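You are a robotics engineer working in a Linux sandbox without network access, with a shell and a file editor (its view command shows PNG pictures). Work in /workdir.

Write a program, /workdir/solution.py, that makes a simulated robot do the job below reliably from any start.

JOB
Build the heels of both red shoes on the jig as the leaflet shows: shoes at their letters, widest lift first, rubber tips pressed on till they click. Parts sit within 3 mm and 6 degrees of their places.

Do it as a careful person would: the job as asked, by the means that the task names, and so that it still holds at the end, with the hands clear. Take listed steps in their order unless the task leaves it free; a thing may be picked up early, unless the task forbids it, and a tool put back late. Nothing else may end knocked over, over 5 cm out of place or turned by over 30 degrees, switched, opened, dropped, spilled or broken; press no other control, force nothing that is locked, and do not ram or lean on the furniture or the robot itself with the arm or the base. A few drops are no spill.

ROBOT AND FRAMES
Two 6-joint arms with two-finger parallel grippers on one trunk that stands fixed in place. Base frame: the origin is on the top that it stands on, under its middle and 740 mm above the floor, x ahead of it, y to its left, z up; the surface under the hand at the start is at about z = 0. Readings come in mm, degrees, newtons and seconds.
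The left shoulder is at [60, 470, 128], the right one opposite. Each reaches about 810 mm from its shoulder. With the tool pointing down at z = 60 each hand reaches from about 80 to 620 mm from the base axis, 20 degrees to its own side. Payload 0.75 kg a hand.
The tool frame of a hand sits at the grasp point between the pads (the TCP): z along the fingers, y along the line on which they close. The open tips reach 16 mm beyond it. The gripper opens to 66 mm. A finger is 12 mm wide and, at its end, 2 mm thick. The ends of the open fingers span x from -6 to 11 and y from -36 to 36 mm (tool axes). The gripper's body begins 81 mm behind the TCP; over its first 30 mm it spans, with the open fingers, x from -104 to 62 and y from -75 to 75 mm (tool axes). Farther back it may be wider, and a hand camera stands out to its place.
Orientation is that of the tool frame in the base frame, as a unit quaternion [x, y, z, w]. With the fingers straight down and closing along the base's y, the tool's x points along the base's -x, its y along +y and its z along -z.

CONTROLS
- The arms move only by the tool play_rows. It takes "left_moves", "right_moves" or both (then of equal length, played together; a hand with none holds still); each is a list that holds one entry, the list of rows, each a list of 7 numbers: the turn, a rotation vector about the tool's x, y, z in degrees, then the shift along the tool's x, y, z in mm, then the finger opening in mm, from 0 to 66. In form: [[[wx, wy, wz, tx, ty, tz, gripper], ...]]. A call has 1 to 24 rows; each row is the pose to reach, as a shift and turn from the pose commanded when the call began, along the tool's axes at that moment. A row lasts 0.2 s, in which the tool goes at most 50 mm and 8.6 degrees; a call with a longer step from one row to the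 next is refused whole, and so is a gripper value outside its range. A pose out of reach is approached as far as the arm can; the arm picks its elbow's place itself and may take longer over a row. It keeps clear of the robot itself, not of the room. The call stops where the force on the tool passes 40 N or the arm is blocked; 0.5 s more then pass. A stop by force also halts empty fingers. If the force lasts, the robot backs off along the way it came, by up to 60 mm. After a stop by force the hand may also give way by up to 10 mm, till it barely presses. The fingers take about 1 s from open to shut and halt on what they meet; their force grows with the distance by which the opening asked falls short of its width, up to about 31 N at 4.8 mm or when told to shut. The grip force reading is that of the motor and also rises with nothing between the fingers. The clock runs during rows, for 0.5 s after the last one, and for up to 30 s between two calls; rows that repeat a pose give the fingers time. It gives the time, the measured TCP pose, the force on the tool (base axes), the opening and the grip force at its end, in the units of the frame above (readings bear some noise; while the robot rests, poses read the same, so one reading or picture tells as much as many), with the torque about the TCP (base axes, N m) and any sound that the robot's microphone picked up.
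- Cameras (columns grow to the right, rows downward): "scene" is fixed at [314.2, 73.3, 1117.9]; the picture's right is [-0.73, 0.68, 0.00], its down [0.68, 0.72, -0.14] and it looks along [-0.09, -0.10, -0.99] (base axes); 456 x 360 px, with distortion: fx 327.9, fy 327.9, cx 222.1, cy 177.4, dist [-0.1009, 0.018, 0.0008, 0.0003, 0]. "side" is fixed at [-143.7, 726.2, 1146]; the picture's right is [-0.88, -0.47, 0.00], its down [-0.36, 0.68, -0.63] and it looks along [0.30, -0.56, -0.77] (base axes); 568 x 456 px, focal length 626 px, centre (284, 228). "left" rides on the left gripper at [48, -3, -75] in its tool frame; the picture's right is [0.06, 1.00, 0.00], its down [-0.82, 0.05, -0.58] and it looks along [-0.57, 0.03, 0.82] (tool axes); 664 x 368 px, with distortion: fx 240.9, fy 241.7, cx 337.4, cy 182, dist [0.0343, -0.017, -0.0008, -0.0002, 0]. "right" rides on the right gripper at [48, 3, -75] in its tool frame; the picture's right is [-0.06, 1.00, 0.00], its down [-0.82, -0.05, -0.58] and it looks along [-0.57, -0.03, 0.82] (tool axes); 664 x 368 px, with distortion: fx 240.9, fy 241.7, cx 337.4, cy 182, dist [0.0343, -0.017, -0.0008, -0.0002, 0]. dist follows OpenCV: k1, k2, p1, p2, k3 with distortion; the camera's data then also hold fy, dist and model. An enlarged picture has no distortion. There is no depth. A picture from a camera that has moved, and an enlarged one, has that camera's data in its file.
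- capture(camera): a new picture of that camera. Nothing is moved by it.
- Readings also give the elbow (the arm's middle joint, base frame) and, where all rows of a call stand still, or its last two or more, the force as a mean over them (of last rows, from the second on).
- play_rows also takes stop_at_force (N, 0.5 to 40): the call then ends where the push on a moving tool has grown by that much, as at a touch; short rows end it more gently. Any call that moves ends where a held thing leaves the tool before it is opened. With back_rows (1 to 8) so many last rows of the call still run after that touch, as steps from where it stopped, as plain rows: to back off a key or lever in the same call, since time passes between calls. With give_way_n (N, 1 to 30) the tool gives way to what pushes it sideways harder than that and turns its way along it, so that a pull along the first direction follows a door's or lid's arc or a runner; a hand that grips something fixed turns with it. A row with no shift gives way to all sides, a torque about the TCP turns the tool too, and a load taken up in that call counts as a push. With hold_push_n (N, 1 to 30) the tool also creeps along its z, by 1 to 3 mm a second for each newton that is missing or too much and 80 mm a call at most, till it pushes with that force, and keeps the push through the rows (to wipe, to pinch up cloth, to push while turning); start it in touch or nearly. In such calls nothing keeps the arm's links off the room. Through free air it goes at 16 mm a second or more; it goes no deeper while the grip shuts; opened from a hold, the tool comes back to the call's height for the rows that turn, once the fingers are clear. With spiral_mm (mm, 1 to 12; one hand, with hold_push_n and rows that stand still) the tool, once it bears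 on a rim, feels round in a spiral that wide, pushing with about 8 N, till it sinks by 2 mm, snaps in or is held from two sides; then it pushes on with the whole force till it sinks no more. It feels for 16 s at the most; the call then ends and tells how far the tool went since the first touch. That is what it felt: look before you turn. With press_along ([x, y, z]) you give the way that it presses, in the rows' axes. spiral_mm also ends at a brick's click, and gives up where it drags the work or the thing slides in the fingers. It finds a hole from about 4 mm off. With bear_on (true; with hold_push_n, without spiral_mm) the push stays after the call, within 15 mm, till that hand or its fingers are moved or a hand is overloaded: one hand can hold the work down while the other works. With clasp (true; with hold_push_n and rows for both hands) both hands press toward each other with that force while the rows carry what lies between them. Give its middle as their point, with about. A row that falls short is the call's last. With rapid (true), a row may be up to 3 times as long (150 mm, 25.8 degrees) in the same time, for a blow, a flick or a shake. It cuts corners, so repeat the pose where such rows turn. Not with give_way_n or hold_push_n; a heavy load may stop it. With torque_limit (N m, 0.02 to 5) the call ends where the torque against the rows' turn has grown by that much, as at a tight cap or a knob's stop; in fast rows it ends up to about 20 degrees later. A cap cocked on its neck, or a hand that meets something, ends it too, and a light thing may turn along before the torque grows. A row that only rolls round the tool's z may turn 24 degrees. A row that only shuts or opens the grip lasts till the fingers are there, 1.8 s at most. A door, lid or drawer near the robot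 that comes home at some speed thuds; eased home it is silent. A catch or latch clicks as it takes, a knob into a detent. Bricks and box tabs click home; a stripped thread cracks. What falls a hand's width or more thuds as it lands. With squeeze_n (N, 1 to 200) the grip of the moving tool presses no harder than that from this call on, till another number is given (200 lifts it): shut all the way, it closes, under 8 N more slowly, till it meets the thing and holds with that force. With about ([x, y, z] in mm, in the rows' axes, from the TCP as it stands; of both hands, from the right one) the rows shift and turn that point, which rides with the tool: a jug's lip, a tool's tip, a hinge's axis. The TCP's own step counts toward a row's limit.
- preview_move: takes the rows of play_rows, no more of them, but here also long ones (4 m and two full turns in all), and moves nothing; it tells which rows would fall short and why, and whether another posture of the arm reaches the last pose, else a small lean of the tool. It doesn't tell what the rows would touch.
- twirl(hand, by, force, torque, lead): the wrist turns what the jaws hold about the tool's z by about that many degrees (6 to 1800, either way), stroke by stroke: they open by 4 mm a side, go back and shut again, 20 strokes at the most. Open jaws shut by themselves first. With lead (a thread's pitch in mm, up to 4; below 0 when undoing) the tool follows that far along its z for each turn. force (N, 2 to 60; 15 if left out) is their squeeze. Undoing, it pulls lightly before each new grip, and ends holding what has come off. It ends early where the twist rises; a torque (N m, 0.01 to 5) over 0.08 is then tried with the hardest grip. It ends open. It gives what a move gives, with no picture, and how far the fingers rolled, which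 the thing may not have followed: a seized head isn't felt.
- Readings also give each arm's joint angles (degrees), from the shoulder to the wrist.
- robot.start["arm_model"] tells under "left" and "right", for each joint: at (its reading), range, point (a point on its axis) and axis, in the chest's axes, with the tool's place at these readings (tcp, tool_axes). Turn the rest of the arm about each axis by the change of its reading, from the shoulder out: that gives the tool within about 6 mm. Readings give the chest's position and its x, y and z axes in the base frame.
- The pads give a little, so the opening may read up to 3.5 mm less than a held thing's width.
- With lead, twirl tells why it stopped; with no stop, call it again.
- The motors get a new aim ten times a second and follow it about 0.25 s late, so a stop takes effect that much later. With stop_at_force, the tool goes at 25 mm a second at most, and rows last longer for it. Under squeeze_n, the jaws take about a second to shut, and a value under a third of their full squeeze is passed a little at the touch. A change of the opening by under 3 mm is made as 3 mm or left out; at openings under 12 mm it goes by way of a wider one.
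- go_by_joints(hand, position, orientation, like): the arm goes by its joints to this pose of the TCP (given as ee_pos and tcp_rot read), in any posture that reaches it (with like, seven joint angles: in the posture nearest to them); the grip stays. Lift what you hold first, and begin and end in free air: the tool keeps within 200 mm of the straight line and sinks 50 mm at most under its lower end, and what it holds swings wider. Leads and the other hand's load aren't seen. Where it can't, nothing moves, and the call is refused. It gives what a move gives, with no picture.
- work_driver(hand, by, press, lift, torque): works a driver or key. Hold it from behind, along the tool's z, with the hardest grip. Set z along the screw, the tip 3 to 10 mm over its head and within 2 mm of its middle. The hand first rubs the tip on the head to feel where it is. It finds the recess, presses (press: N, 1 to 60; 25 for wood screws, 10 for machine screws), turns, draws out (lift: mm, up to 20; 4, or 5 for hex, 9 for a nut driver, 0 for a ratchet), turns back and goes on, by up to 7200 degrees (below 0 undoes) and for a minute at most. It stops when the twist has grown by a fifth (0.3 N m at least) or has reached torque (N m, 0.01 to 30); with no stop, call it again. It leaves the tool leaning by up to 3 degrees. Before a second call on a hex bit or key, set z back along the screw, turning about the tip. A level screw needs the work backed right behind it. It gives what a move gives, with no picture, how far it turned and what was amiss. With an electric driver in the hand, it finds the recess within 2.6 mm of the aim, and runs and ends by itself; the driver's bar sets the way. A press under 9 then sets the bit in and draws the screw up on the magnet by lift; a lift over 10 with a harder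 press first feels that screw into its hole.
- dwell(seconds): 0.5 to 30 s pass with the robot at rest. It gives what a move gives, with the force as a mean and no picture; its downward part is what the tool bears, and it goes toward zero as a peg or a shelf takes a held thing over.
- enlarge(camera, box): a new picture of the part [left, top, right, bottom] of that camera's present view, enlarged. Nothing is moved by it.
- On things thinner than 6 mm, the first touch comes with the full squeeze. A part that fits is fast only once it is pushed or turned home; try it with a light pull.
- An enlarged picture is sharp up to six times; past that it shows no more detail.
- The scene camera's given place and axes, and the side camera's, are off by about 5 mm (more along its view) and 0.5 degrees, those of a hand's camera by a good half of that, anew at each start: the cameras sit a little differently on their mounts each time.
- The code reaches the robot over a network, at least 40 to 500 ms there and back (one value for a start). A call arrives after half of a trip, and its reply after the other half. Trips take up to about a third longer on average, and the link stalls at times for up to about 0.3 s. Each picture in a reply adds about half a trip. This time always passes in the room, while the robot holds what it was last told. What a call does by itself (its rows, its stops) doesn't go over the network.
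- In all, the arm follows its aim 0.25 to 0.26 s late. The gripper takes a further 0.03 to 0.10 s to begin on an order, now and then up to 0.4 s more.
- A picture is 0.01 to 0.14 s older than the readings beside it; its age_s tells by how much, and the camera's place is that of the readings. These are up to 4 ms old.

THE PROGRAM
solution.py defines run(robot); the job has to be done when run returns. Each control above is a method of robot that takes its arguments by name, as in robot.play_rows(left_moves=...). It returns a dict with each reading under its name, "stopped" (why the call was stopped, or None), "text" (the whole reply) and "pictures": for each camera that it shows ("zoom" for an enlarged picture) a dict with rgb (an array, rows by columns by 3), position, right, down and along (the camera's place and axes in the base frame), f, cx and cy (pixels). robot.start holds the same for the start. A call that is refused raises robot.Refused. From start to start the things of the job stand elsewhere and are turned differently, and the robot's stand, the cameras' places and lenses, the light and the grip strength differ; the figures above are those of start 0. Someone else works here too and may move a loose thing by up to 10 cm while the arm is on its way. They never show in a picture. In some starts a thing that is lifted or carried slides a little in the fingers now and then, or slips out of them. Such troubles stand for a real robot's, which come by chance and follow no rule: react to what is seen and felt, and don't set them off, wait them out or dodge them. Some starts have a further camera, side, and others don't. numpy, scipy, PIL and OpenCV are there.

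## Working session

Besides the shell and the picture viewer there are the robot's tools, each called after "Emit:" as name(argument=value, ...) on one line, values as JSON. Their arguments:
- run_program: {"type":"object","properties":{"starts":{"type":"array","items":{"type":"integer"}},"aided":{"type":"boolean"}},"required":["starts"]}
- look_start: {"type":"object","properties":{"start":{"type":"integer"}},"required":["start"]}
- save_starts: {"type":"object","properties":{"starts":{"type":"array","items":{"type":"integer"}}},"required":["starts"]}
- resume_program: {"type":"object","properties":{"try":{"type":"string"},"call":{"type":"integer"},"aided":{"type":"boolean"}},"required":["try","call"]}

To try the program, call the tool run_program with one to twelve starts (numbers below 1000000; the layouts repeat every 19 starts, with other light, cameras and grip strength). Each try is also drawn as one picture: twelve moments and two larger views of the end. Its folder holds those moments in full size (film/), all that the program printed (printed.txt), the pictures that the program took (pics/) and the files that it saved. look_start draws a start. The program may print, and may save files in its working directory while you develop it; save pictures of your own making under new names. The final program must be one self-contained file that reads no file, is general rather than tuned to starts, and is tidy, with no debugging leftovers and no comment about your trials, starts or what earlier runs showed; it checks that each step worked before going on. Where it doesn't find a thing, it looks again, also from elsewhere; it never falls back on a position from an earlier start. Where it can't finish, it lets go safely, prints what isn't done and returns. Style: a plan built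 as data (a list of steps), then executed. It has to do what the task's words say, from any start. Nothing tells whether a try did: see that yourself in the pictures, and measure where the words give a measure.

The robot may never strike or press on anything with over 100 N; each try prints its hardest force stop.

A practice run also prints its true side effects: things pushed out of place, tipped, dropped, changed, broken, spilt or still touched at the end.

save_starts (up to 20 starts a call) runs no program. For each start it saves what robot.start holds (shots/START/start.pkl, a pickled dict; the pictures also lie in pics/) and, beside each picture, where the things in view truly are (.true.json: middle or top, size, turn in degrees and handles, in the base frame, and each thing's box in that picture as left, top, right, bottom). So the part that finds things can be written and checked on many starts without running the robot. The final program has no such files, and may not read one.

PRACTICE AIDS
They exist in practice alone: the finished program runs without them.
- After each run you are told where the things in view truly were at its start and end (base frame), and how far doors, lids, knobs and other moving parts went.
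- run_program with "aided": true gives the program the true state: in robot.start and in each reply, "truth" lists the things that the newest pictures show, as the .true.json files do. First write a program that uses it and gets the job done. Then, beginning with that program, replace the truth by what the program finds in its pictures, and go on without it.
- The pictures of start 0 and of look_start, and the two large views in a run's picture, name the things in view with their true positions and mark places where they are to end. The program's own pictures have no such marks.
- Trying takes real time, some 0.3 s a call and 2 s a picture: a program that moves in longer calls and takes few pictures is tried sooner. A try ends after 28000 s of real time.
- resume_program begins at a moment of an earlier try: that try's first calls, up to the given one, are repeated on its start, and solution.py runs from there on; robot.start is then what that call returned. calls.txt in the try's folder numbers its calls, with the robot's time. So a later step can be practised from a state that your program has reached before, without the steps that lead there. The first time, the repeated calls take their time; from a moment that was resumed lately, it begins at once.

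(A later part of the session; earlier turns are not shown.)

```bash
cd /workdir && cat src/f_job.py
```

```text
# ---------------------------------------------------------------- keeping track of the things

TRAVEL_HEIGHT = 200.0
# How far a held thing may slide between two pictures, in the tool's axes, and how far others may be nudged.
SLIDES = [np.array([2.0, 5.0, 3.0, 3.0, 0.5, 3.0]) * size for size in (0.08, 1, 3)]
NUDGE, FLAT_NUDGE = spread(5, 7, 6, 6), spread(0, 3, 6, 0)
# Roll, pitch and height of the middle with which a shoe may stand, lean or lie.
SHOE_ATTITUDES = [(0, 0, 90), (0, 0, 70), (0, 25, 50), (25, 25, 45), (-25, 25, 45), (30, 0, 60), (-30, 0, 60),
                  (68, 4, 36), (-68, 4, 36), (180, 0, 50)]


class Scene:
    """The things of the job, and the ways in which the arms look for them."""

    def __init__(self, robot):
        self.belief, self.random = Belief(), np.random.default_rng(1)
        self.arms = {side: Arm(robot, side, self.belief) for side in SIDES}
        self.things, self.hand, self.picture = [], hand_points(), None
        self.jig = self.new_thing("jig", jig_shape(), nudge=FLAT_NUDGE)
        self.boards = {side: self.new_thing(f"{side} board", board_shape(side), nudge=FLAT_NUDGE) for side in SIDES}
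        self.shoes, self.parts = {}, {}
        for side, sign in SIDES.items():
            shoe = self.shoes[side] = self.new_thing(f"{side} shoe", shoe_shape(side))
            shoe.middle, shoe.place = SHOE_MIDDLE, (self.jig, pose(*np.multiply(SEAT_ON_JIG, [1, sign, 1])))
            for layer, name in enumerate(PARTS):
                part = self.parts[side, name] = self.new_thing(f"{side} {name}", part_shape(name), landmark=False)
                part.place = shoe, pose(z=layer * LAYER)

    def new_thing(self, name, shape, landmark=True, nudge=NUDGE):
        self.things.append(self.belief.add(Thing(name, shape, None, landmark, nudge), np.ones(6)))
        return self.things[-1]

    def stand_of(self, side):
        return self.boards[side], pose(*np.multiply(SEAT_ON_BOARD, [1, SIDES[side], 1]))

    # ------------------------------------------------------------ getting about

    def clearance(self, tool, held=None):
        """How much room the open gripper has to spare at this pose; held is the thing that it grips."""
        points = placed(tool, self.hand)
        table, leaflet, trunk = points[:, 2], 0.9 * (490 - points[:, 0]) + 0.45 * points[:, 2], norm(points[:, :2], axis=1)
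        room = np.min([table, leaflet, trunk - 65], axis=0)
        for thing in self.things:
            if thing.found and not isinstance(thing.parent, Arm):
                own = placed(inv(thing.pose), points)
                gap = np.min([(own @ planes[:, :3].T + planes[:, 3]).max(axis=1) for planes in thing.shape.solids], 0)
                room = np.minimum(room, gap + 99 * (thing is held) * (self.hand[:, 2] > -45))
        return (room - np.minimum(0.12 * (FINGER_REACH - self.hand[:, 2]), 8)).min()

    def travel(self, arm, goal, away=None, pace=36.0):
        """Goes to the goal, by way of the travel height if it is not close by; precisely if away is given."""
        here, via = arm.pose, []
        across, _, turn = offset(here, goal)
        if across > 45 or turn > 25:
            height = TRAVEL_HEIGHT + 60 * (turn > 25 and arm.load in self.shoes.values())
            via = [raised(end, height - end[2, 3]) for end in (here, goal) if end[2, 3] < height - 5]
        if away is None:
            arm.move(*via, goal, pace=pace)
        else:
            arm.approach(goal, away, via, pace)

    def park(self, side):
        self.travel(self.arms[side], hand_pose(290, 330 * SIDES[side], 240))

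    # ------------------------------------------------------------ looking

    def look(self, arm, *wanted):
        """Takes a picture and updates the held thing, the landmarks and the wanted things; gives those seen."""
        self.picture = arm.photograph()
        if not arm.load and arm.width > OPEN - 1:
            self.see(arm.fingers)
        seen = [arm.load] if arm.load and self.see(arm.load, SLIDES) else []
        for thing in self.things:
            if thing is not arm.load and (thing in wanted or thing.found and thing.landmark):
                if self.see(thing, [STILL, thing.nudge] if thing in wanted else None):
                    seen.append(thing)
        return seen

    def see(self, thing, leeways=None):
        """Fits a thing to the last picture; with leeways it is sought farther and farther off till it fits well."""
        best, support = None, 0
        for widened, leeway in enumerate(leeways or [STILL]):
            sighting = Sighting(self.picture, thing, self.things, leeway)
            fit = sighting.attempt(self.random, bool(leeways))
            if credible(fit) and (fit.colour > 0 if leeways else fit.support > 0.6 + 3 / fit.count):
                if not widened or fit.support > max(support + 0.07, 0.68):
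                    best, support = (sighting, fit), fit.support
            if support > 0.85:
                break
        if best:
            Sighting.accept(*best)
        return bool(best)

    def require(self, arm, *wanted):
        seen = self.look(arm, *wanted)
        for thing in wanted:
            if thing not in seen:
                thing.found = thing is arm.load
                raise Setback(f"the {thing.name} is not where it was")

    def spots(self, side, pitch, height, rivals, distance):
        """Poses on a grid over this side of the table, in view and away from the rivals that were found."""
        spots = np.mgrid[40:510:pitch, -100:560:pitch, height:height + 1].reshape(3, -1).T * [1, SIDES[side], 1]
        spots = spots + self.jig.pose[:3, 3] * [0, 1, 0]
        for rival in rivals:
            if rival.found:
                spots = spots[norm(spots - (rival.pose @ rival.middle)[:3, 3], axis=1) > distance]
        frames = np.tile(np.eye(4), (len(spots), 1, 1))
        frames[:, :3, 3] = spots
        return frames

    def best_scored(self, score, thing, frames, count):
        seen = inv(self.picture.camera.pose) @ frames
        scores = np.concatenate([score(thing.shape, some) for some in np.array_split(seen, 1 + len(seen) // 3000)])
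        return frames[np.argsort(-scores)[:min(count, np.count_nonzero(scores > 0.03))]]

    def hunt_part(self, side, part):
        """Searches the last picture for a part on the table, the board, the jig or its shoe."""
        frames, shoe = list(self.spots(side, 6, 12, self.parts.values(), 25)), self.shoes[side]
        if shoe.found:
            slope = np.gradient(SOLE[:, 3], SOLE[:, 0])
            frames += [shoe.pose @ pose(x, y, np.interp(x, SOLE[:, 0], SOLE[:, 3]),
                                        pitch=-np.interp(x, SOLE[:, 0], slope) / DEG)
                       for x in range(30, 200, 6) for y in range(-30, 31, 6)]
            frames += [shoe.pose @ pose(x, y, z) for x in range(-24, 25, 6) for y in range(-18, 19, 6)
                       for z in (part.place[1][2, 3], PIN_HEIGHT)]
        frames = self.best_scored(self.picture.blob_score, part, np.array(frames), 600)
        frames = np.concatenate([frames @ pose(yaw=yaw) for yaw in range(0, 360, 24)])
        return self.hunt(part, frames, 3.5, spread(1.5, 10, 4, 6), 30)

    def hunt_shoe(self, side, shoe):
        """Searches the last picture for a shoe that may stand, lean or lie anywhere on this side."""
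        picture, frames = self.picture, []
        leather = cv2.blur(np.maximum(picture.colour("red"), 0.6 * picture.colour("tan")) * picture.free, (15, 15))
        for roll, pitch, height in SHOE_ATTITUDES:
            spots = self.spots(side, 12, height, self.shoes.values(), 40)
            likely = leather[picture.cells(picture.project((inv(picture.camera.pose) @ spots)[:, :3, 3]))]
            spots = spots[np.argsort(-likely)[:min(300, np.count_nonzero(likely > 0.15))]]
            frames += [spots @ pose(0, 0, 0, yaw, pitch, roll) @ inv(SHOE_MIDDLE) for yaw in range(0, 360, 15)]
        frames = self.best_scored(picture.colour_score, shoe, np.concatenate(frames), 3000)
        return self.hunt(shoe, frames, 6, spread(9, 7, 7, 10), 70)

    def hunt(self, thing, frames, slack, deviations, least_edges):
        """Tries the most promising of these poses in the last picture, and takes the best fit."""
        if not len(frames):
            return False
        picture, trials, last = self.picture, [], thing.pose
        scores = picture.score(thing.shape, inv(picture.camera.pose) @ frames, slack, picture.free)
        frames = frames[np.argsort(-scores)]
        while len(frames) and len(trials) < 6:
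            seed = frames[0]
            frames = frames[(norm(((frames - seed) @ thing.middle)[:, :3, 3], axis=1) > 4 * slack)
                            | ((frames[:, :3, :3] * seed[:3, :3]).sum(axis=(1, 2)) < 2.3)]
            thing.suppose(seed, deviations)
            trials.append((Sighting(picture, thing, self.things).attempt(self.random, True), seed))
        trials = [(fit, seed) for fit, seed in trials if credible(fit) and fit.count > least_edges
                  and fit.support > 0.6 and fit.colour > 0.05 and fit.surprise < 18]
        if trials:
            fit, seed = max(trials, key=lambda trial: merit(trial[0]))
            thing.suppose(seed, deviations)
            Sighting(picture, thing, self.things).accept(fit)
        else:
            thing.suppose(last, deviations)
        return thing.found

    def locate(self, side, thing):
        """Looks for a thing whose place is not known: first where it was last, then from other places."""
        arm, sign = self.arms[side], SIDES[side]
        x, y, _ = (thing.pose @ thing.middle)[:3, 3]
        views = [(x - 60, y, 0), (x - 100, y - 70 * sign, 0), (x - 20, y + 70 * sign, 0)]
        views += [(x, sign * y, lean) for x, lean in ((200, 0), (330, 0), (330, -25)) for y in (60, 200, 350)]
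        for x, y, lean in views:
            if thing.found:
                return
            self.travel(arm, hand_pose(np.clip(x, 110, 380), sign * np.clip(sign * y, 0, 450), 230, lean))
            self.look(arm)
            (self.hunt_shoe if thing.landmark else self.hunt_part)(side, thing)
        if not thing.found:
            raise Setback(f"the {thing.name} was not found")

    def locate_plate(self, side, plate, guess):
        """Looks for the jig or a board; unless it is known already, it is sought all around this guess."""
        arm, sign = self.arms[side], SIDES[side]
        for back, out in ((100, 0), (70, 80), (130, -50), (40, -30), (160, 60)):
            x, y = guess[0, 3] - back, sign * guess[1, 3] + out
            self.travel(arm, hand_pose(np.clip(x, 150, 380), sign * np.clip(y, 50, 450), 230, lean=3))
            if not plate.found:
                plate.suppose(guess, np.array([0.1, 0.1, 6, 30, 50, 0.5]))
            if plate in self.look(arm, plate):
                return
        plate.found = False
        raise Setback(f"the {plate.name} was not found")

    def regain(self, side, plate):
        """Finds the jig or a board anew after it has been moved."""
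        plate.found = False
        self.locate_plate(side, plate, pose(*plate.pose[:2, 3], yaw=heading(plate.pose)))

    def survey(self, side):
        arm, sign, board, shoe = self.arms[side], SIDES[side], self.boards[side], self.shoes[side]
        self.locate_plate(side, self.jig, pose(330, 20))
        self.locate_plate(side, board, self.jig.pose @ pose(20, sign * 280))
        stand = board.pose @ self.stand_of(side)[1]
        self.travel(arm, levelled(stand) @ hand_pose(5, sign * 25, 130))
        shoe.suppose(stand, spread(3, 5, 12, 4))
        self.look(arm, shoe)
        self.travel(arm, levelled(board.pose) @ hand_pose(-75, sign * 55, 190))
        self.look(arm, board)
        for part in (self.parts[side, name] for name in PARTS):
            if not part.found:
                part.suppose(board.pose @ pose(0, sign * 50), STILL)
                self.hunt_part(side, part)
        arm.gauge_friction()


# ---------------------------------------------------------------- the job

# The pull that draws a shoe off its peg.
SHOE_WEIGHT = 6.0
SPINDLE_DEPTH = 24.0
# A held shoe meets the spindle best this far ahead and outward of its seat.
SPINDLE_AIM = (1.3, 1.0)
# How a thing may shift as the fingers close on it, in the tool's axes.
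SETTLING = np.array([1.5, 1.0, 2.0, 0.6, 1.5, 0.7])
# How high a tip perches on the pins before it is pressed.
PERCH = 2.4
PRESS_POINT = hand_pose(4.0, 0, TREAD + FINGER_REACH)
PRESS_FORCES = range(13, 35, 3)
BLOCK_HEIGHT = 16.0
# The least clearance accepted; it is counted beyond a margin of up to 8 mm.
TIGHTEST = -6.0
# The middle of a shoe that lies on the free table behind the left board.
LANDING = (100.0, 215.0, 28.0)


def waist_grasps(side):
    """Tool poses that take a shoe by its waist from the side of the sole, each with its awkwardness."""
    return [(abs(roll) / 8 + abs(lean - 12) / 12 + about / 60,
             pose(58, -3.6 * SIDES[side], 2 + 0.35 * abs(roll), roll=roll) @ hand_pose(0, 0, 0, lean) @ pose(yaw=about))
            for roll in range(-24, 25, 6) for lean in range(-36, 49, 12) for about in (0, 180)]


def instep_grasps(side, up):
    """Tool poses that take a shoe by sole and instep; up is the sign of its y axis that points upward."""
    instep = pose(85.5, -3.0 * SIDES[side], -6, pitch=-31)
    return [(roll / 12 + abs(lean) / 12 + about / 180,
             instep @ pose(z=0.2 * roll, roll=up * (roll - 90)) @ hand_pose(0, 0, 6, lean) @ pose(yaw=about))
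            for roll in (0, 6, 12, 18) for lean in range(-24, 25, 12) for about in (0, 180)]


def misfit(thing, place=None):
    """How far a thing is from its place: across, in height, and in degrees."""
    base, own = place or thing.place
    return offset(thing.pose, base.pose @ own)


class Job(Scene):
    """The handling of shoes and parts."""

    def __init__(self, robot):
        super().__init__(robot)
        self.clicked, self.refused, self.sources = set(), set(), {}

    def line_up(self, arm, goal, wanted, away=UP, across=0.9, turn=1.5, pace=36.0):
        """Brings the tool to goal(), looking and correcting till it is there."""
        for attempt in range(6):
            self.travel(arm, goal(), away, pace)
            self.require(arm, *wanted)
            miss = offset(arm.pose, goal(), away)
            if miss[0] < across + 0.2 * attempt and abs(miss[1]) < 4 and miss[2] < turn + 0.3 * attempt:
                return
        raise Setback(f"the {arm.side} hand does not come to its place")

    def pick(self, arm, thing, grasp, standoff, widest=OPEN):
        """Takes a thing at the tool pose grasp(), coming along the fingers."""
        def goal(distance):
            return backed(grasp(), distance) @ inv(arm.fingers.value)

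        away = -grasp()[:3, 2]
        arm.grip = OPEN
        self.travel(arm, goal(standoff + 35), away)
        thing.loosen(spread(0.3, 1, 2, 1))
        self.require(arm, thing)
        self.line_up(arm, lambda: goal(standoff), [thing], away, across=1.5, turn=2.5)
        arm.advance(goal(0), away, extra=4)
        self.look(arm, thing)
        thing.hand_to(arm)
        arm.load, self.sources[arm.side] = thing, arm.pose
        arm.set_grip(0)
        thing.loosen(SETTLING)
        self.boards[arm.side].loosen(spread(0, 0.5, 1.5, 0))
        if arm.width > widest:
            arm.let_go()
            arm.set_grip(OPEN)
            raise Setback(f"the fingers closed on more than the {thing.name}")

    def set_down(self, arm, place, hover, rest, pace, leeway):
        """Threads the held thing on from hover above its place, and lets it go at rest() above it."""
        thing, (base, own) = arm.load, place

        def goal(height):
            return raised(base.pose @ own, height) @ inv(thing.value)

        def verify(height):
            self.require(arm, thing)
            across, above, _ = misfit(thing, place)
            if across > leeway or above > height + 5:
                arm.rise(max(hover - above, 0) + 10)
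                raise Setback(f"the {thing.name} did not go on")

        wanted = [thing] if thing.landmark else [thing, base]
        self.travel(arm, goal(hover + 15), UP, pace)
        self.require(arm, *wanted)
        self.line_up(arm, lambda: goal(hover), wanted, pace=pace)
        threaded = max(hover - 15, rest())
        arm.advance(goal(threaded), extra=2)
        verify(threaded)
        if threaded > rest() + 1:
            arm.advance(goal(rest()), extra=6)
            if thing.landmark:
                verify(rest() + 3)
        arm.let_go(base)
        arm.set_grip(OPEN)
        arm.rise(hover + 30 - max(rest(), 0))

    # ------------------------------------------------------------ the shoes

    def room_for(self, arm, tool, away, held):
        """The least clearance on the way in to this tool pose from the side away; none if out of reach."""
        poses = [pose(*distance * away) @ tool for distance in (0, 25, 50)]
        room = min(self.clearance(each, held) for each in poses)
        return room if room > TIGHTEST and all(arm.posture(each)[1] < 1 for each in poses[::2]) else -np.inf

    def shoe_place(self, side, grasp):
        """Where a shoe held this way can go: the jig, or else its stand to be taken anew."""
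        for base, own in (self.shoes[side].place, self.stand_of(side)):
            if self.room_for(self.arms[side], base.pose @ own @ grasp, UP, self.shoes[side]) > -2:
                return base, own
        return None

    def choose_grasp(self, side, grasps, leads_on):
        """The least awkward of these grasps of the shoe, given the room around it."""
        arm, shoe = self.arms[side], self.shoes[side]
        least, best = np.inf, None
        for awkward, grasp in sorted(grasps, key=lambda choice: choice[0]):
            if awkward < least:
                tool = shoe.pose @ grasp
                awkward += 0.6 * max(0, 2 - self.room_for(arm, tool, -tool[:3, 2], shoe))
                if awkward < least and leads_on(grasp):
                    least, best = awkward, grasp
        if best is None:
            raise Setback(f"the {shoe.name} lies where the hand cannot take it")
        return best

    def lay_out(self, side):
        """Takes a shoe that lies on its side by sole and instep, and lays it where its waist can be reached."""
        arm, shoe, sign = self.arms[side], self.shoes[side], SIDES[side]
        facing = shoe.pose[:3, 2]
        spun = pose(yaw=-30 * sign - np.arctan2(facing[1], facing[0]) / DEG) @ compose(shoe.pose[:3, :3], 0)
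        landing = pose(*np.multiply(LANDING, [1, sign, 1])) @ spun @ inv(SHOE_MIDDLE)
        grasp = self.choose_grasp(side, instep_grasps(side, np.sign(shoe.pose[2, 1])),
                                  lambda choice: self.room_for(arm, landing @ choice, UP, shoe) > TIGHTEST)
        self.pick(arm, shoe, lambda: shoe.pose @ grasp, 50)
        arm.rise(70, SHOE_WEIGHT)
        self.travel(arm, raised(landing @ grasp, 35), UP, 20)
        arm.advance(landing @ grasp, extra=3)
        arm.let_go()
        arm.set_grip(OPEN)
        arm.move(backed(arm.pose, 70))
        shoe.found = False

    def on_jig(self, side):
        shoe = self.shoes[side]
        return shoe.found and max(np.abs(misfit(shoe))) < 3

    def mount_shoe(self, side):
        arm, shoe = self.arms[side], self.shoes[side]
        if not arm.load:
            self.locate(side, shoe)
            if self.on_jig(side):
                return
            off_landing = norm((shoe.pose @ SHOE_MIDDLE)[:3, 3] * [1, SIDES[side], 1] - LANDING) > 70
            if tilt(shoe.pose) > 48 and off_landing:
                self.lay_out(side)
                self.locate(side, shoe)
            grasp = self.choose_grasp(side, waist_grasps(side), lambda choice: self.shoe_place(side, choice))
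            self.pick(arm, shoe, lambda: shoe.pose @ grasp, 32)
            arm.rise(70, SHOE_WEIGHT)
            self.boards[side].loosen(spread(0, 1.5, 4, 0))
            self.belief.loosen(arm.flex, FLEX)
        self.require(arm, shoe)
        base, own = self.shoe_place(side, inv(shoe.value)) or shoe.place
        self.travel(arm, base.pose @ own @ pose(-95, 110 * SIDES[side], 60) @ inv(shoe.value), UP, 20)
        if base not in self.look(arm, base):
            self.regain(side, base)
            raise Setback(f"the {base.name} was not where it had been")
        arm.move(raised(base.pose @ own, 55) @ inv(shoe.value), pace=20)
        aim = own @ pose(*np.multiply(SPINDLE_AIM, [1, SIDES[side]]))
        self.set_down(arm, (base, aim), SPINDLE_DEPTH + 7, lambda: -1, 20, 6)
        shoe.suppose(own, spread(1.5, 1.5, 1.5, 1.5), base)

    def check_shoe(self, side):
        """Looks at the shoe from above and, if that leaves doubt, from the side."""
        arm, shoe = self.arms[side], self.shoes[side]
        for aside in (20, 70):
            self.travel(arm, levelled(shoe.pose) @ hand_pose(-15, aside * SIDES[side], 85, lean=5))
            shoe.found = shoe in self.look(arm, shoe)
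            if self.on_jig(side):
                return
        raise Setback(f"the {shoe.name} does not sit on the jig")

    # ------------------------------------------------------------ the lifts and tips

    def on_pins(self, side, name):
        part = self.parts[side, name]
        across, above, turn = misfit(part)
        widest, highest = (1.9, PERCH + 2.7) if name == TIP else (2.5, 6)
        return part.found and across < widest and -4 < above < highest and turn < 10

    def pinch(self, side, height):
        """The tool's pose with the fingertips this high on a part; it leans where that spares the arm a stretch."""
        over_heel = self.shoes[side].pose @ hand_pose(10, 0, 50)
        lean = 20 * (self.arms[side].angles_for(over_heel)[2] < LEAST_BEND)
        return hand_pose(1.8, 0, height - lean / 25, lean) @ pose(-FINGERTIP[1], 0, -FINGER_REACH)

    def add_part(self, side, name):
        arm, shoe, part = self.arms[side], self.shoes[side], self.parts[side, name]
        seat = part.place[1]
        if not arm.load:
            self.locate(side, part)
            if self.on_pins(side, name) and part not in self.refused:
                return
            self.refused.discard(part)
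            on_block = abs(part.pose[2, 3] - BLOCK_HEIGHT) < 3.5 and tilt(part.pose) < 4
            clear = (0 if name == TIP else -2.5) if on_block else 0.7 if part.pose[2, 3] < 60 else 2.5
            grasp = self.pinch(side, clear)
            self.pick(arm, part, lambda: (levelled(part.pose) if tilt(part.pose) < 4 else part.pose) @ grasp, 17,
                      widest=2 * PARTS[name][2] + 1.9)
            arm.rise(35)
        self.require(arm, part)

        def rest():
            """The height at which the fingertips still clear the layer below."""
            tips = np.array([(x, sign * arm.width / 2, FINGER_REACH) for x in FINGERTIP for sign in (1, -1)])
            return max(name == TIP, -placed(inv(part.value), tips)[:, 2].min()) + 0.5

        self.set_down(arm, part.place, PIN_HEIGHT + 5 - seat[2, 3], rest, 36, 3.5)
        if name == TIP:
            part.suppose(raised(seat, PERCH), spread(1.5, 1.5, 0.8, 0.8), shoe)
        else:
            part.suppose(seat, spread(0.4, 1, 0.4, 0.4), shoe)

    def check_part(self, side, name):
        """Looks at the heel from above and, if that leaves doubt, from the side."""
        arm, shoe, part = self.arms[side], self.shoes[side], self.parts[side, name]
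        for aside in (0, 45):
            view = shoe.pose @ part.place[1] @ pose(y=aside * SIDES[side]) @ self.pinch(side, 38)
            if norm((arm.pose - view)[:3, 3]) > 30:
                self.travel(arm, view)
            self.require(arm, shoe)
            part.found = self.see(part, [STILL, NUDGE])
            if self.on_pins(side, name):
                return
        raise Setback(f"the {part.name} does not sit on the pins")

    def press_tip(self, side):
        arm, shoe, tip = self.arms[side], self.shoes[side], self.parts[side, TIP]

        def goal(height):
            return shoe.pose @ pose(z=misfit(tip)[1] + height) @ tip.place[1] @ PRESS_POINT @ inv(arm.fingers.value)

        def clicked():
            return "snap" in arm.sounds or "click" in arm.sounds

        if tip in self.clicked and self.on_pins(side, TIP):
            return
        self.clicked.discard(tip)
        if tip in self.refused or not self.on_pins(side, TIP):
            self.add_part(side, TIP)
            self.check_part(side, TIP)
        arm.set_grip(0)
        self.line_up(arm, lambda: goal(6), [])
        arm.sounds = ""
        self.refused.add(tip)
        try:
            arm.advance(goal(-1.5))
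            arm.push(PRESS_FORCES, lambda: clicked() or arm.force[2] > 31)
        finally:
            if clicked():
                self.clicked.add(tip)
                self.refused.discard(tip)
            shoe.loosen(spread(1, 1, 0.5, 0.3))
            tip.suppose(raised(tip.place[1], PERCH * (not clicked())), spread(1, 1, 0.6, 1), shoe)
        arm.rise(40)
        arm.set_grip(OPEN)

    def check_tip(self, side):
        tip = self.parts[side, TIP]
        self.check_part(side, TIP)
        if tip not in self.clicked:
            raise Setback(f"the {tip.name} has not clicked home")

    # ------------------------------------------------------------ after a setback

    def back_off(self, side):
        """Frees the hand, and trusts the arm's calibration a little less."""
        arm = self.arms[side]
        self.belief.loosen(arm.flex, FLEX)
        if not arm.load:
            if arm.pose[2, 3] < TRAVEL_HEIGHT - 20:
                arm.move(backed(arm.pose, 35))
            arm.set_grip(OPEN)

    def recover(self, side):
        """Gets ready for another attempt; a shoe that has gone out of sight may have moved with the jig."""
        shoe = self.shoes[side]
        self.back_off(side)
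        if shoe.parent is self.jig and not shoe.found:
            self.regain(side, self.jig)
            self.look(self.arms[side], shoe)

    def give_up(self, side):
        """Puts what the hand holds back where it was taken, and clears the hand."""
        arm = self.arms[side]
        if arm.load:
            self.travel(arm, raised(self.sources[side], 40), UP, 20)
            arm.advance(self.sources[side])
            arm.let_go()
        self.back_off(side)
        self.park(side)


Step = namedtuple("Step", "text action check subject")

PLAN = ([Step(f"clear the {side} hand", Job.park, None, (side,)) for side in SIDES]
        + [Step(f"find the things on the {side}", Job.survey, None, (side,)) for side in reversed(SIDES)]
        + [Step(f"set the {side} shoe on the jig", Job.mount_shoe, Job.check_shoe, (side,)) for side in SIDES]
        + [Step(f"put the {name} on the {side} shoe", Job.add_part, Job.check_part, (side, name))
           for name in PARTS if name != TIP for side in SIDES]
        + [step for side in SIDES for step in (
            Step(f"put the {TIP} on the {side} shoe", Job.add_part, Job.check_part, (side, TIP)),
            Step(f"press the {side} tip home", Job.press_tip, Job.check_tip, (side,)))]
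        + [Step(f"make sure of the {side} shoe", Job.mount_shoe, Job.check_shoe, (side,)) for side in reversed(SIDES)]
        + [Step(f"clear the {side} hand", Job.park, None, (side,)) for side in SIDES])
ATTEMPTS = 6


def carry_out(job, step):
    """Works at a step till its check passes; gives None, or what kept it from being done."""
    side, trouble = step.subject[0], None
    for _ in range(ATTEMPTS):
        try:
            if trouble:
                job.recover(side)
            for other, arm in job.arms.items():
                if other != side and abs(arm.pose[1, 3]) < 250:
                    job.park(other)
            step.action(job, *step.subject)
            if step.check:
                step.check(job, *step.subject)
            return None
        except Setback as setback:
            trouble = setback
    return trouble


def run(robot):
    job = Job(robot)
    for number, step in enumerate(PLAN):
        trouble = carry_out(job, step)
        if trouble:
            print("Stopped:", trouble)
            print("Not done:", "; ".join(later.text for later in PLAN[number:] if later.check))
            for side in SIDES:
                carry_out(job, Step("let go", Job.give_up, None, (side,)))
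            return
    print("Both heels are built.")
```

```bash
cd /workdir && cat src/a_geometry.py src/b_shapes.py src/c_belief.py
```

```text
"""Builds the heels of both red shoes on the heeling jig.

Each hand works on the shoe and the parts of its own side. The hand cameras fit outline models of
the things to every picture, and one Kalman filter turns these fits into the poses of the things and
the errors of the arms. The job itself is the list PLAN at the end of the file.

Lengths are in mm, angles in degrees. A pose is a 4 x 4 matrix; a twist is a turn and a shift.
"""
from collections import namedtuple
from functools import cached_property

import cv2
import numpy as np
from numpy.linalg import inv, norm
from scipy.spatial import ConvexHull
from scipy.spatial.transform import Rotation

DEG = np.pi / 180
UP = np.array([0.0, 0.0, 1.0])
SIDES = {"right": -1, "left": 1}


class Setback(Exception):
    """A step did not work out."""


# ---------------------------------------------------------------- geometry

def compose(rotation, shift):
    result = np.eye(4)
    result[:3, :3], result[:3, 3] = rotation, shift
    return result


def pose(x=0.0, y=0.0, z=0.0, yaw=0.0, pitch=0.0, roll=0.0):
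    return compose(Rotation.from_euler("ZYX", [yaw, pitch, roll], degrees=True).as_matrix(), [x, y, z])


def hand_pose(x, y, z, lean=0.0, yaw=0.0):
    """The tool pointing down, its fingers leaning ahead by lean."""
    return pose(x, y, z, yaw, 180 - lean)


def raised(frame, height):
    return pose(z=height) @ frame


def backed(frame, distance):
    return frame @ pose(z=-distance)


def heading(frame):
    return np.arctan2(frame[1, 0], frame[0, 0]) / DEG


def levelled(frame):
    return pose(*frame[:3, 3], yaw=heading(frame))


def tilt(frame):
    return np.arccos(np.clip(frame[2, 2], -1, 1)) / DEG


def turn_of(frame):
    return Rotation.from_matrix(frame[:3, :3]).as_rotvec(degrees=True)


def turned(frames, vectors):
    return vectors @ np.swapaxes(frames[..., :3, :3], -1, -2)


def placed(frames, points):
    return turned(frames, points) + frames[..., None, :3, 3]


def unit(vectors):
    return vectors / (norm(vectors, axis=-1, keepdims=True) + 1e-12)


def skew(vectors):
    return np.cross(np.eye(3), vectors[..., None, :])


def screw_terms(turns):
    """The rotation for these turns, and the matrix that takes a twist's shift to the pose's."""
    cross = skew(turns * DEG)
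    square = cross @ cross
    angle = np.maximum(norm(turns, axis=-1) * DEG, 1e-4)[..., None, None]
    sine, versine = np.sin(angle) / angle, (1 - np.cos(angle)) / angle ** 2
    return (np.eye(3) + sine * cross + versine * square,
            np.eye(3) + versine * cross + (1 - sine) / angle ** 2 * square)


def exp(twists):
    rotation, sweep = screw_terms(twists[..., :3])
    result = np.zeros(twists.shape[:-1] + (4, 4))
    result[..., :3, :3], result[..., :3, 3:], result[..., 3, 3] = rotation, sweep @ twists[..., 3:, None], 1
    return result


def log(frame):
    turn = turn_of(frame)
    return np.r_[turn, np.linalg.solve(screw_terms(turn)[1], frame[:3, 3])]


def adjoint(frame):
    """Takes twists from the frame's axes to those of its parent."""
    result = np.zeros((6, 6))
    result[:3, :3] = result[3:, 3:] = frame[:3, :3]
    result[3:, :3] = DEG * skew(frame[:3, 3]) @ frame[:3, :3]
    return result


def offset(frame, goal, way=UP):
    """How far a pose is from its goal: across the given way, along it, and in degrees."""
    shift = frame[:3, 3] - goal[:3, 3]
    return norm(np.cross(shift, way)), shift @ way, norm(turn_of(inv(frame) @ goal))


def stages(length):
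    """Fractions of a way of this many steps, setting off and arriving gently."""
    steps = np.arange(int(np.ceil(length)) + 2)
    speeds = np.minimum(np.minimum(steps, steps[::-1]) * 0.35 + 0.35, 1)
    return np.cumsum(speeds) / speeds.sum()


def between(start, end, pace):
    """Poses on the straight way from start to end, at most pace apart."""
    turn, shift = turn_of(inv(start) @ end), end[:3, 3] - start[:3, 3]
    return [compose(start[:3, :3] @ Rotation.from_rotvec(turn * part, degrees=True).as_matrix(),
                    start[:3, 3] + shift * part) for part in stages(max(norm(shift) / pace, norm(turn) / 6))]


# ---------------------------------------------------------------- what the things look like

# Colours as log(red / green), log(green / blue) and brightness.
COLOURS = {"steel": (0.01, 0.0, 95), "wood": (0.10, 0.23, 210), "tan": (0.19, 0.30, 190),
           "red": (1.35, -0.05, 130), "brown": (0.38, 0.25, 110), "cream": (0.06, 0.14, 215),
           "orange": (0.50, 0.62, 175), "grey": (0.04, 0.01, 150), "black": (-0.05, -0.02, 42)}

# The parts from the bottom up: colour, how far the top face reaches to the back and to the side of
# the middle between its two holes, and by how much the bottom face is larger.
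PARTS = {"brown lift": ("brown", 28.8, 26.5, 1.03), "cream lift": ("cream", 27.2, 24.75, 1.03),
         "orange lift": ("orange", 25.55, 22.95, 1.035), "grey lift": ("grey", 23.95, 21.15, 1.035),
         "rubber tip": ("black", 23.1, 20.27, 0.99)}
TIP = "rubber tip"
HALF_HEEL = np.array([[-1, -0.912, -0.807, -0.605, -0.308, 0.088, 0.88], [0.311, 0.54, 0.68, 0.828, 0.938, 1, 0.972]])
# Where the ribs of a tip's tread lie, and their half lengths.
RIBS = {-14: 11, -7: 15, 0: 16, 7: 16, 14: 16}
# The height of a lift, of a tip, and of a tip with its ribs.
LAYER, TIP_BODY, TREAD = 7.0, 7.4, 8.4
PIN_X, PIN_HEIGHT = 10.0, 32.5

# The left sole, from the heel seat between the pins: x, its two borders in y, and its height.
SOLE = np.array([
    [-29.8, 8.75, -8.75, 0], [-27.6, 14.5, -14.5, 0], [-24.0, 19.4, -19.5, 0], [-18.8, 22.9, -23.0, 0],
    [-11.8, 25.4, -25.5, 0], [-3.8, 27.3, -27.5, 0], [4.2, 27.8, -28.0, 0], [14.2, 27.5, -27.7, 0],
    [24.2, 26.8, -27.7, 0], [34.2, 25.6, -28.2, 0.5], [44.2, 24.6, -29.3, 2.7], [54.2, 23.7, -30.4, 6.6],
    [64.2, 23.0, -30.7, 12.0], [74.2, 24.4, -31.7, 17.1], [84.2, 28.0, -34.2, 22.7], [94.2, 32.0, -36.5, 27.8],
    [104.2, 35.7, -38.0, 31.5], [114.2, 39.3, -39.7, 33.7], [124.2, 41.3, -40.0, 34.2], [134.2, 41.5, -38.7, 34.2],
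    [146.2, 41.1, -36.7, 34.2], [158.2, 39.9, -34.2, 34.2], [170.2, 37.6, -30.4, 34.2], [182.2, 34.6, -26.1, 34.2],
    [190.2, 32.2, -22.9, 34.2], [196.8, 24.4, -15.2, 34.2]])
SOLE_THICKNESS = 3.5
# Along the shoe: the far side of the last, and where the red upper ends.
CREST = ([-30, -20, -8, 40, 70, 85, 100, 115, 150, 185, 197], [-20, -70, -80, -78, -61, -45, -27, -14, -3, 5, 15])
TOPLINE = ([-30, 0, 40, 60, 95, 115, 197], [-55, -58, -47, -37, -12, -8, 15])
SHOE_MIDDLE = pose(70, 0, -15)
SEAT_ON_JIG, SEAT_ON_BOARD = (-84.0, 52.0, 112.0), (-83.0, -87.4, 96.0)

# Borders of the letters as (up, right) in letter heights, with the paint on their left.
LETTERS = {
    "left": [[(0, 0), (0, 0.76), (0.15, 0.76), (0.15, 0.2), (1, 0.2), (1, 0), (0, 0)]],
    "right": [[(0.73, 0.85), (0.88, 0.79), (1, 0.59), (1, 0), (0, 0), (0, 0.2), (0.385, 0.2), (0.385, 0.455),
               (0, 0.69), (0, 0.925), (0.38, 0.635)],
              [(0.535, 0.53), (0.535, 0.2), (0.83, 0.2), (0.83, 0.53)]],
}


def outline(x, left, right, z):
    """A closed outline, counter-clockwise from above, from the two borders of a face."""
    x, left, right, z = np.broadcast_arrays(x, left, right, z)
    return np.r_[np.c_[x, right, z], np.c_[x, left, z][::-1]].astype(float)


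def circle(x, y, z, radius, corners=12):
    angles = (np.arange(corners) + 0.5) * 2 * np.pi / corners
    return np.c_[x + radius * np.cos(angles), y + radius * np.sin(angles), np.full(corners, z)]


class Shape:
    """Samples of a thing's edges and colours, and the convex solids with which it hides others.

    An edge shows where just one of the two faces that meet in it is turned to the camera. A top
    rim also shows as a crease where the wall under it looks wide enough. A plain shape is of one
    colour, which lies on the left of its edges.
    """

    def __init__(self, spacing, plain=False):
        self.spacing, self.plain = spacing, plain
        self.samples, self.solids, self.patches = [], [], []

    def edge(self, start, end, face, other_face, painted=False, wall=0.0, spacing=None):
        length = norm(end - start)
        count = max(1, round(length / (spacing or self.spacing)))
        for part in (np.arange(count) + 0.5) / count:
            self.samples.append(np.r_[start + (end - start) * part, unit(end - start), face, other_face,
                                      painted, wall, length / count])

    def prism(self, top, bottom, rims=True, corners=False, solid=True):
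        ahead = np.roll(top, -1, axis=0) - top
        walls = unit(np.cross(ahead, top - bottom))
        for i in range(len(top)):
            j = (i + 1) % len(top)
            if rims:
                lid = unit(np.cross([ahead[i, 0], 0, ahead[i, 2]], [0, ahead[i, 0], 0]) + 1e-6 * UP)
                self.edge(top[i], top[j], lid, walls[i], wall=norm(top[i] - bottom[i]))
                self.edge(bottom[i], bottom[j], -lid, walls[i])
            if corners:
                self.edge(top[i], bottom[i], walls[i - 1], walls[i])
        if solid:
            self.solid(np.r_[top, bottom])

    def paint(self, border, spacing):
        """The border of a dark mark on a level face; the mark lies on its left."""
        for start, end in zip(border, border[1:]):
            self.edge(start, end, UP, -UP, painted=True, spacing=spacing)

    def letter(self, side, x, y, z, height):
        for border in LETTERS[side]:
            self.paint(np.array([(x + up * height, y - right * height, z) for up, right in border]), height / 5)

    def solid(self, points):
        self.solids.append(np.unique(ConvexHull(points).equations.round(3), axis=0))

    def patch(self, colour, points, facing=UP, weight=1.0):
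        """Points that have this colour, or with a negative weight points that lack it."""
        self.patches.append((colour, points, np.broadcast_to(facing, points.shape), weight / len(points)))

    def finished(self):
        table = np.array(self.samples)
        self.points, self.along, self.face, self.other_face = np.split(table[:, :12], 4, axis=1)
        self.painted, self.wall, self.length = table[:, 12] > 0, table[:, 13], table[:, 14]
        return self


def plate_shape(half_x, half_y, top, bevel, colour):
    shape = Shape(spacing=9)
    shape.prism(outline([-half_x, half_x], half_y, -half_y, top),
                outline([bevel - half_x, half_x - bevel], half_y - bevel, bevel - half_y, 0))
    ring = circle(0, 0, 0, 1, 24)
    ring *= [half_x, half_y, 0] / abs(ring).max(axis=1, keepdims=True)
    shape.patch(colour, np.r_[ring * 0.9, ring[::3] * 0.5] + top * UP)
    shape.patch(colour, ring * 1.12, weight=-0.6)
    return shape


def jig_shape():
    top = 9.5
    shape = plate_shape(120, 99.8, top, 1.1, "steel")
    for sign in SIDES.values():
        x, y = SEAT_ON_JIG[0] + PIN_X, sign * SEAT_ON_JIG[1]
        shape.prism(circle(x, y, 31.5, 11), circle(x, y, top, 11), corners=True)
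        shape.prism(circle(x, y, 51, 4), circle(x, y, 32, 4), rims=False, corners=True)
        middle, half = sign * np.array([54.5, 54]), np.array([28.1, 23.5])
        rest = outline([68.7, 101.8], middle + half, middle - half, 116)
        shape.prism(rest, rest - 107 * UP, rims=False, corners=True)
    shape.letter("left", -15.5, 63.8, top, 32.4)
    shape.letter("left", -114.35, 59.9, top, 21)
    shape.letter("right", -15.15, -38.85, top, 31.7)
    shape.letter("right", -114.1, -43.5, top, 20.5)
    return shape.finished()


def board_shape(side):
    shape = plate_shape(125.2, 135.3, 7.8, 0.4, "wood")
    middle = SIDES[side] * SEAT_ON_BOARD[1]
    post = outline([66, 105], middle + 29, middle - 29, 102)
    shape.solid(np.r_[post, post - 94 * UP])
    peg = circle(SEAT_ON_BOARD[0] + PIN_X, middle, 34, 5)
    shape.solid(np.r_[peg, peg - 26 * UP])
    return shape.finished()


def shoe_shape(side):
    shape = Shape(spacing=5)
    x, left, right, z = SOLE.T
    if side == "right":
        left, right = -right, -left
    sole = outline(x, left, right, z)
    shape.prism(sole, sole - SOLE_THICKNESS * UP, solid=False)
    for pin in (-PIN_X, PIN_X):
        shape.prism(circle(pin, 0, PIN_HEIGHT - 3, 2.55), circle(pin, 0, 3, 2.55), rims=False, corners=True)
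    shape.letter(side, 133.65, {"left": 11.25, "right": 8.5}[side], 34.2, 25.5)
    crest, topline = (np.c_[sole[:, :2] * [1, width], np.interp(sole[:, 0], *line)]
                      for width, line in ((0.3, CREST), (0.8, TOPLINE)))
    for start, end in ((-30, 35), (34, 65), (64, 115), (114, 198)):
        piece = (sole[:, 0] > start) & (sole[:, 0] < end)
        shape.solid(np.r_[sole[piece], topline[piece], crest[piece]])
    shape.patch("tan", outline(x, left - 8, right + 8, z)[3::2])
    sideways = unit(sole * [0, 1, 0])
    for depth in (0.3, 0.8):
        shape.patch("red", (sole + depth * (topline - sole))[1::2], facing=sideways[1::2], weight=0.6)
    around = np.r_[sole[::3] + 12 * UP, crest[::3] * [1.08, 1, 1] - 8 * UP]
    shape.patch("red", around, facing=unit(around * [0, 1, 0]), weight=-0.6)
    return shape.finished()


def part_shape(name):
    shape = Shape(spacing=4, plain=True)
    colour, length, width, flare = PARTS[name]
    x, y = HALF_HEEL * [[length], [width]]
    top = outline(x, y, -y, TIP_BODY if name == TIP else LAYER)
    shape.prism(top, top * [flare, flare, 0])
    if name == TIP:
        for middle, half in RIBS.items():
            rib = outline([middle - 1.2, middle + 1.2], half, -half, TREAD)
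            shape.paint(rib[[0, 3, 2, 1, 0]], 10)
    else:
        for hole in (-PIN_X, PIN_X):
            rim = circle(hole, 0, LAYER, 2.88, 10)
            for start, end in zip(rim, np.roll(rim, 1, axis=0)):
                shape.edge(start, end, UP, -UP)
    shape.patch(colour, top * [0.75, 0.75, 1])
    shape.patch(colour, top * [1.35, 1.35, 0.5], weight=-0.5)
    if colour == "brown":
        shape.patch("tan", top * [0.75, 0.75, 1], weight=-1)
    return shape.finished()


def finger_lines(sign, opening):
    """The line along a finger that borders it in its camera's picture: outer side, tip, inner side."""
    line = np.array([[12.25, 11.56, -5], [8.2, 0.98, 17], [8.2, 0, 16.7], [-1.9, -0.1, 16.7], [-17.06, 4.1, -25]])
    return (line + [0, opening / 2, 0]) * [1, sign, 1]


def hand_points():
    """Points that fill the open gripper, from blocks given as (x, y, z) of two corners of each end."""
    blocks = [((-3, 33, 16), (9, 36, 16), (-34, 35, -50), (30, 64, -50)),
              ((-34, 35, -50), (30, 64, -50), (-30, 40, -73), (30, 64, -73)),
              ((-30, 0, -73), (30, 78, -73), (-30, 0, -98), (30, 78, -98)),
              ((40, 0, -72), (62, 15, -72), (40, 0, -90), (62, 15, -90)),
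              ((-112, 0, -95), (-40, 25, -95), (-112, 0, -135), (-40, 25, -135)),
              ((-40, 0, -110), (40, 40, -110), (-45, 0, -240), (45, 45, -240))]
    points = []
    for near, far, back_near, back_far in np.array(blocks, float):
        pitch = 8 - near[2] / 20
        for part in np.linspace(0, 1, int((near[2] - back_near[2]) / pitch) + 2):
            low, high = near + part * (back_near - near), far + part * (back_far - far)
            points += [(x, y, low[2]) for x in np.linspace(low[0], high[0], int((high[0] - low[0]) / pitch) + 2)
                       for y in np.linspace(low[1], high[1], int((high[1] - low[1]) / pitch) + 2)]
    return np.r_[points, np.multiply(points, [1, -1, 1])]


def finger_shape(opening):
    shape = Shape(spacing=2.5)
    for sign in (1, -1):
        line = finger_lines(sign, opening)
        for i in (0, 2, 3):
            shape.edge(line[i], line[i + 1], -UP, UP)
    return shape.finished()


# ---------------------------------------------------------------- what is known, and how well

def spread(tip, yaw, across, height):
    """Standard deviations of a pose's six errors."""
    return np.array([tip, tip, yaw, across, across, height], float)


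class Belief:
    """One Gaussian over the errors of all poses and joint offsets, six numbers for each."""

    def __init__(self):
        self.blocks, self.cov = [], np.zeros((0, 0))

    def add(self, block, deviations):
        block.belief, block.at = self, slice(len(self.cov), len(self.cov) + 6)
        self.blocks.append(block)
        self.cov = np.pad(self.cov, (0, 6))
        self.loosen(block, deviations)
        return block

    def loosen(self, block, deviations, keep=1.0, about=None):
        """Makes a block less certain; about is the pose, in its frame, in whose axes it may have moved."""
        root = np.diag(deviations) if about is None else adjoint(about) * deviations
        self.cov[block.at] *= keep
        self.cov[:, block.at] *= keep
        self.cov[block.at, block.at] += root @ root.T

    def absorb(self, relation, measured, information, pull):
        """Takes in a fitted pose; relation() gives that pose as believed, with its Jacobian."""
        before = [block.value for block in self.blocks]
        change = np.zeros(len(self.cov))
        for _ in range(6):
            believed, jacobian = relation()
            miss = log(believed @ inv(measured)) - jacobian @ change
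            if np.any(change) and norm(miss + jacobian @ change - expected) < 0.02:
                break
            cross = self.cov @ jacobian.T
            gain = cross @ inv(np.eye(6) + information @ jacobian @ cross)
            change = gain @ (pull - information @ miss)
            expected = miss + jacobian @ change
            for block, value in zip(self.blocks, before):
                block.value = block.moved(value, change[block.at])
        self.cov -= gain @ information @ cross.T
        self.cov = (self.cov + self.cov.T) / 2


class Offsets:
    """By how much an arm's joints stand off their readings."""

    def __init__(self):
        self.value = np.zeros(6)

    @staticmethod
    def moved(value, change):
        return value + change


class Frame:
    """An uncertain pose, given in its parent's frame, or in the room's if it has none."""

    def __init__(self, value, parent=None):
        self.value, self.parent = value, parent

    @staticmethod
    def moved(value, change):
        return value @ exp(change)

    def state(self):
        """The pose in the room, and the Jacobian of its twist over the belief's errors."""
        base, jacobian = self.parent.state() if self.parent else (np.eye(4), np.zeros((6, len(self.belief.cov))))
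        own = base @ self.value
        jacobian[:, self.at] += adjoint(own)
        return own, jacobian

    @property
    def pose(self):
        return self.parent.pose @ self.value if self.parent else self.value

    def seen_from(self, other):
        (own, jacobian), (base, base_jacobian) = self.state(), other.state()
        return inv(base) @ own, adjoint(inv(base)) @ (jacobian - base_jacobian)

    def hand_to(self, parent):
        """Lets the frame ride on another parent from now on."""
        own, jacobian = self.seen_from(parent) if parent else self.state()
        mix = np.eye(len(self.belief.cov))
        mix[self.at] = adjoint(inv(own)) @ jacobian
        self.belief.cov = mix @ self.belief.cov @ mix.T
        self.value, self.parent = own, parent


class Thing(Frame):
    """Something that can be seen; its place is where it belongs, as another thing and a pose on that."""

    def __init__(self, name, shape, parent=None, landmark=False, nudge=None):
        super().__init__(np.eye(4), parent)
        self.name, self.shape, self.landmark, self.nudge, self.found = name, shape, landmark, nudge, False
        self.middle, self.place = np.eye(4), None

    @property
    def pivot(self):
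        """The pose about which the thing moves by chance: the tool's if it is held, else its middle."""
        return inv(self.value) if isinstance(self.parent, Arm) else self.middle

    def loosen(self, deviations, keep=1.0):
        self.belief.loosen(self, deviations, keep, self.pivot)

    def suppose(self, value, deviations, parent=None):
        """Forgets where the thing was and starts from a guess."""
        self.value, self.parent = value, parent
        self.loosen(deviations, keep=0)
```

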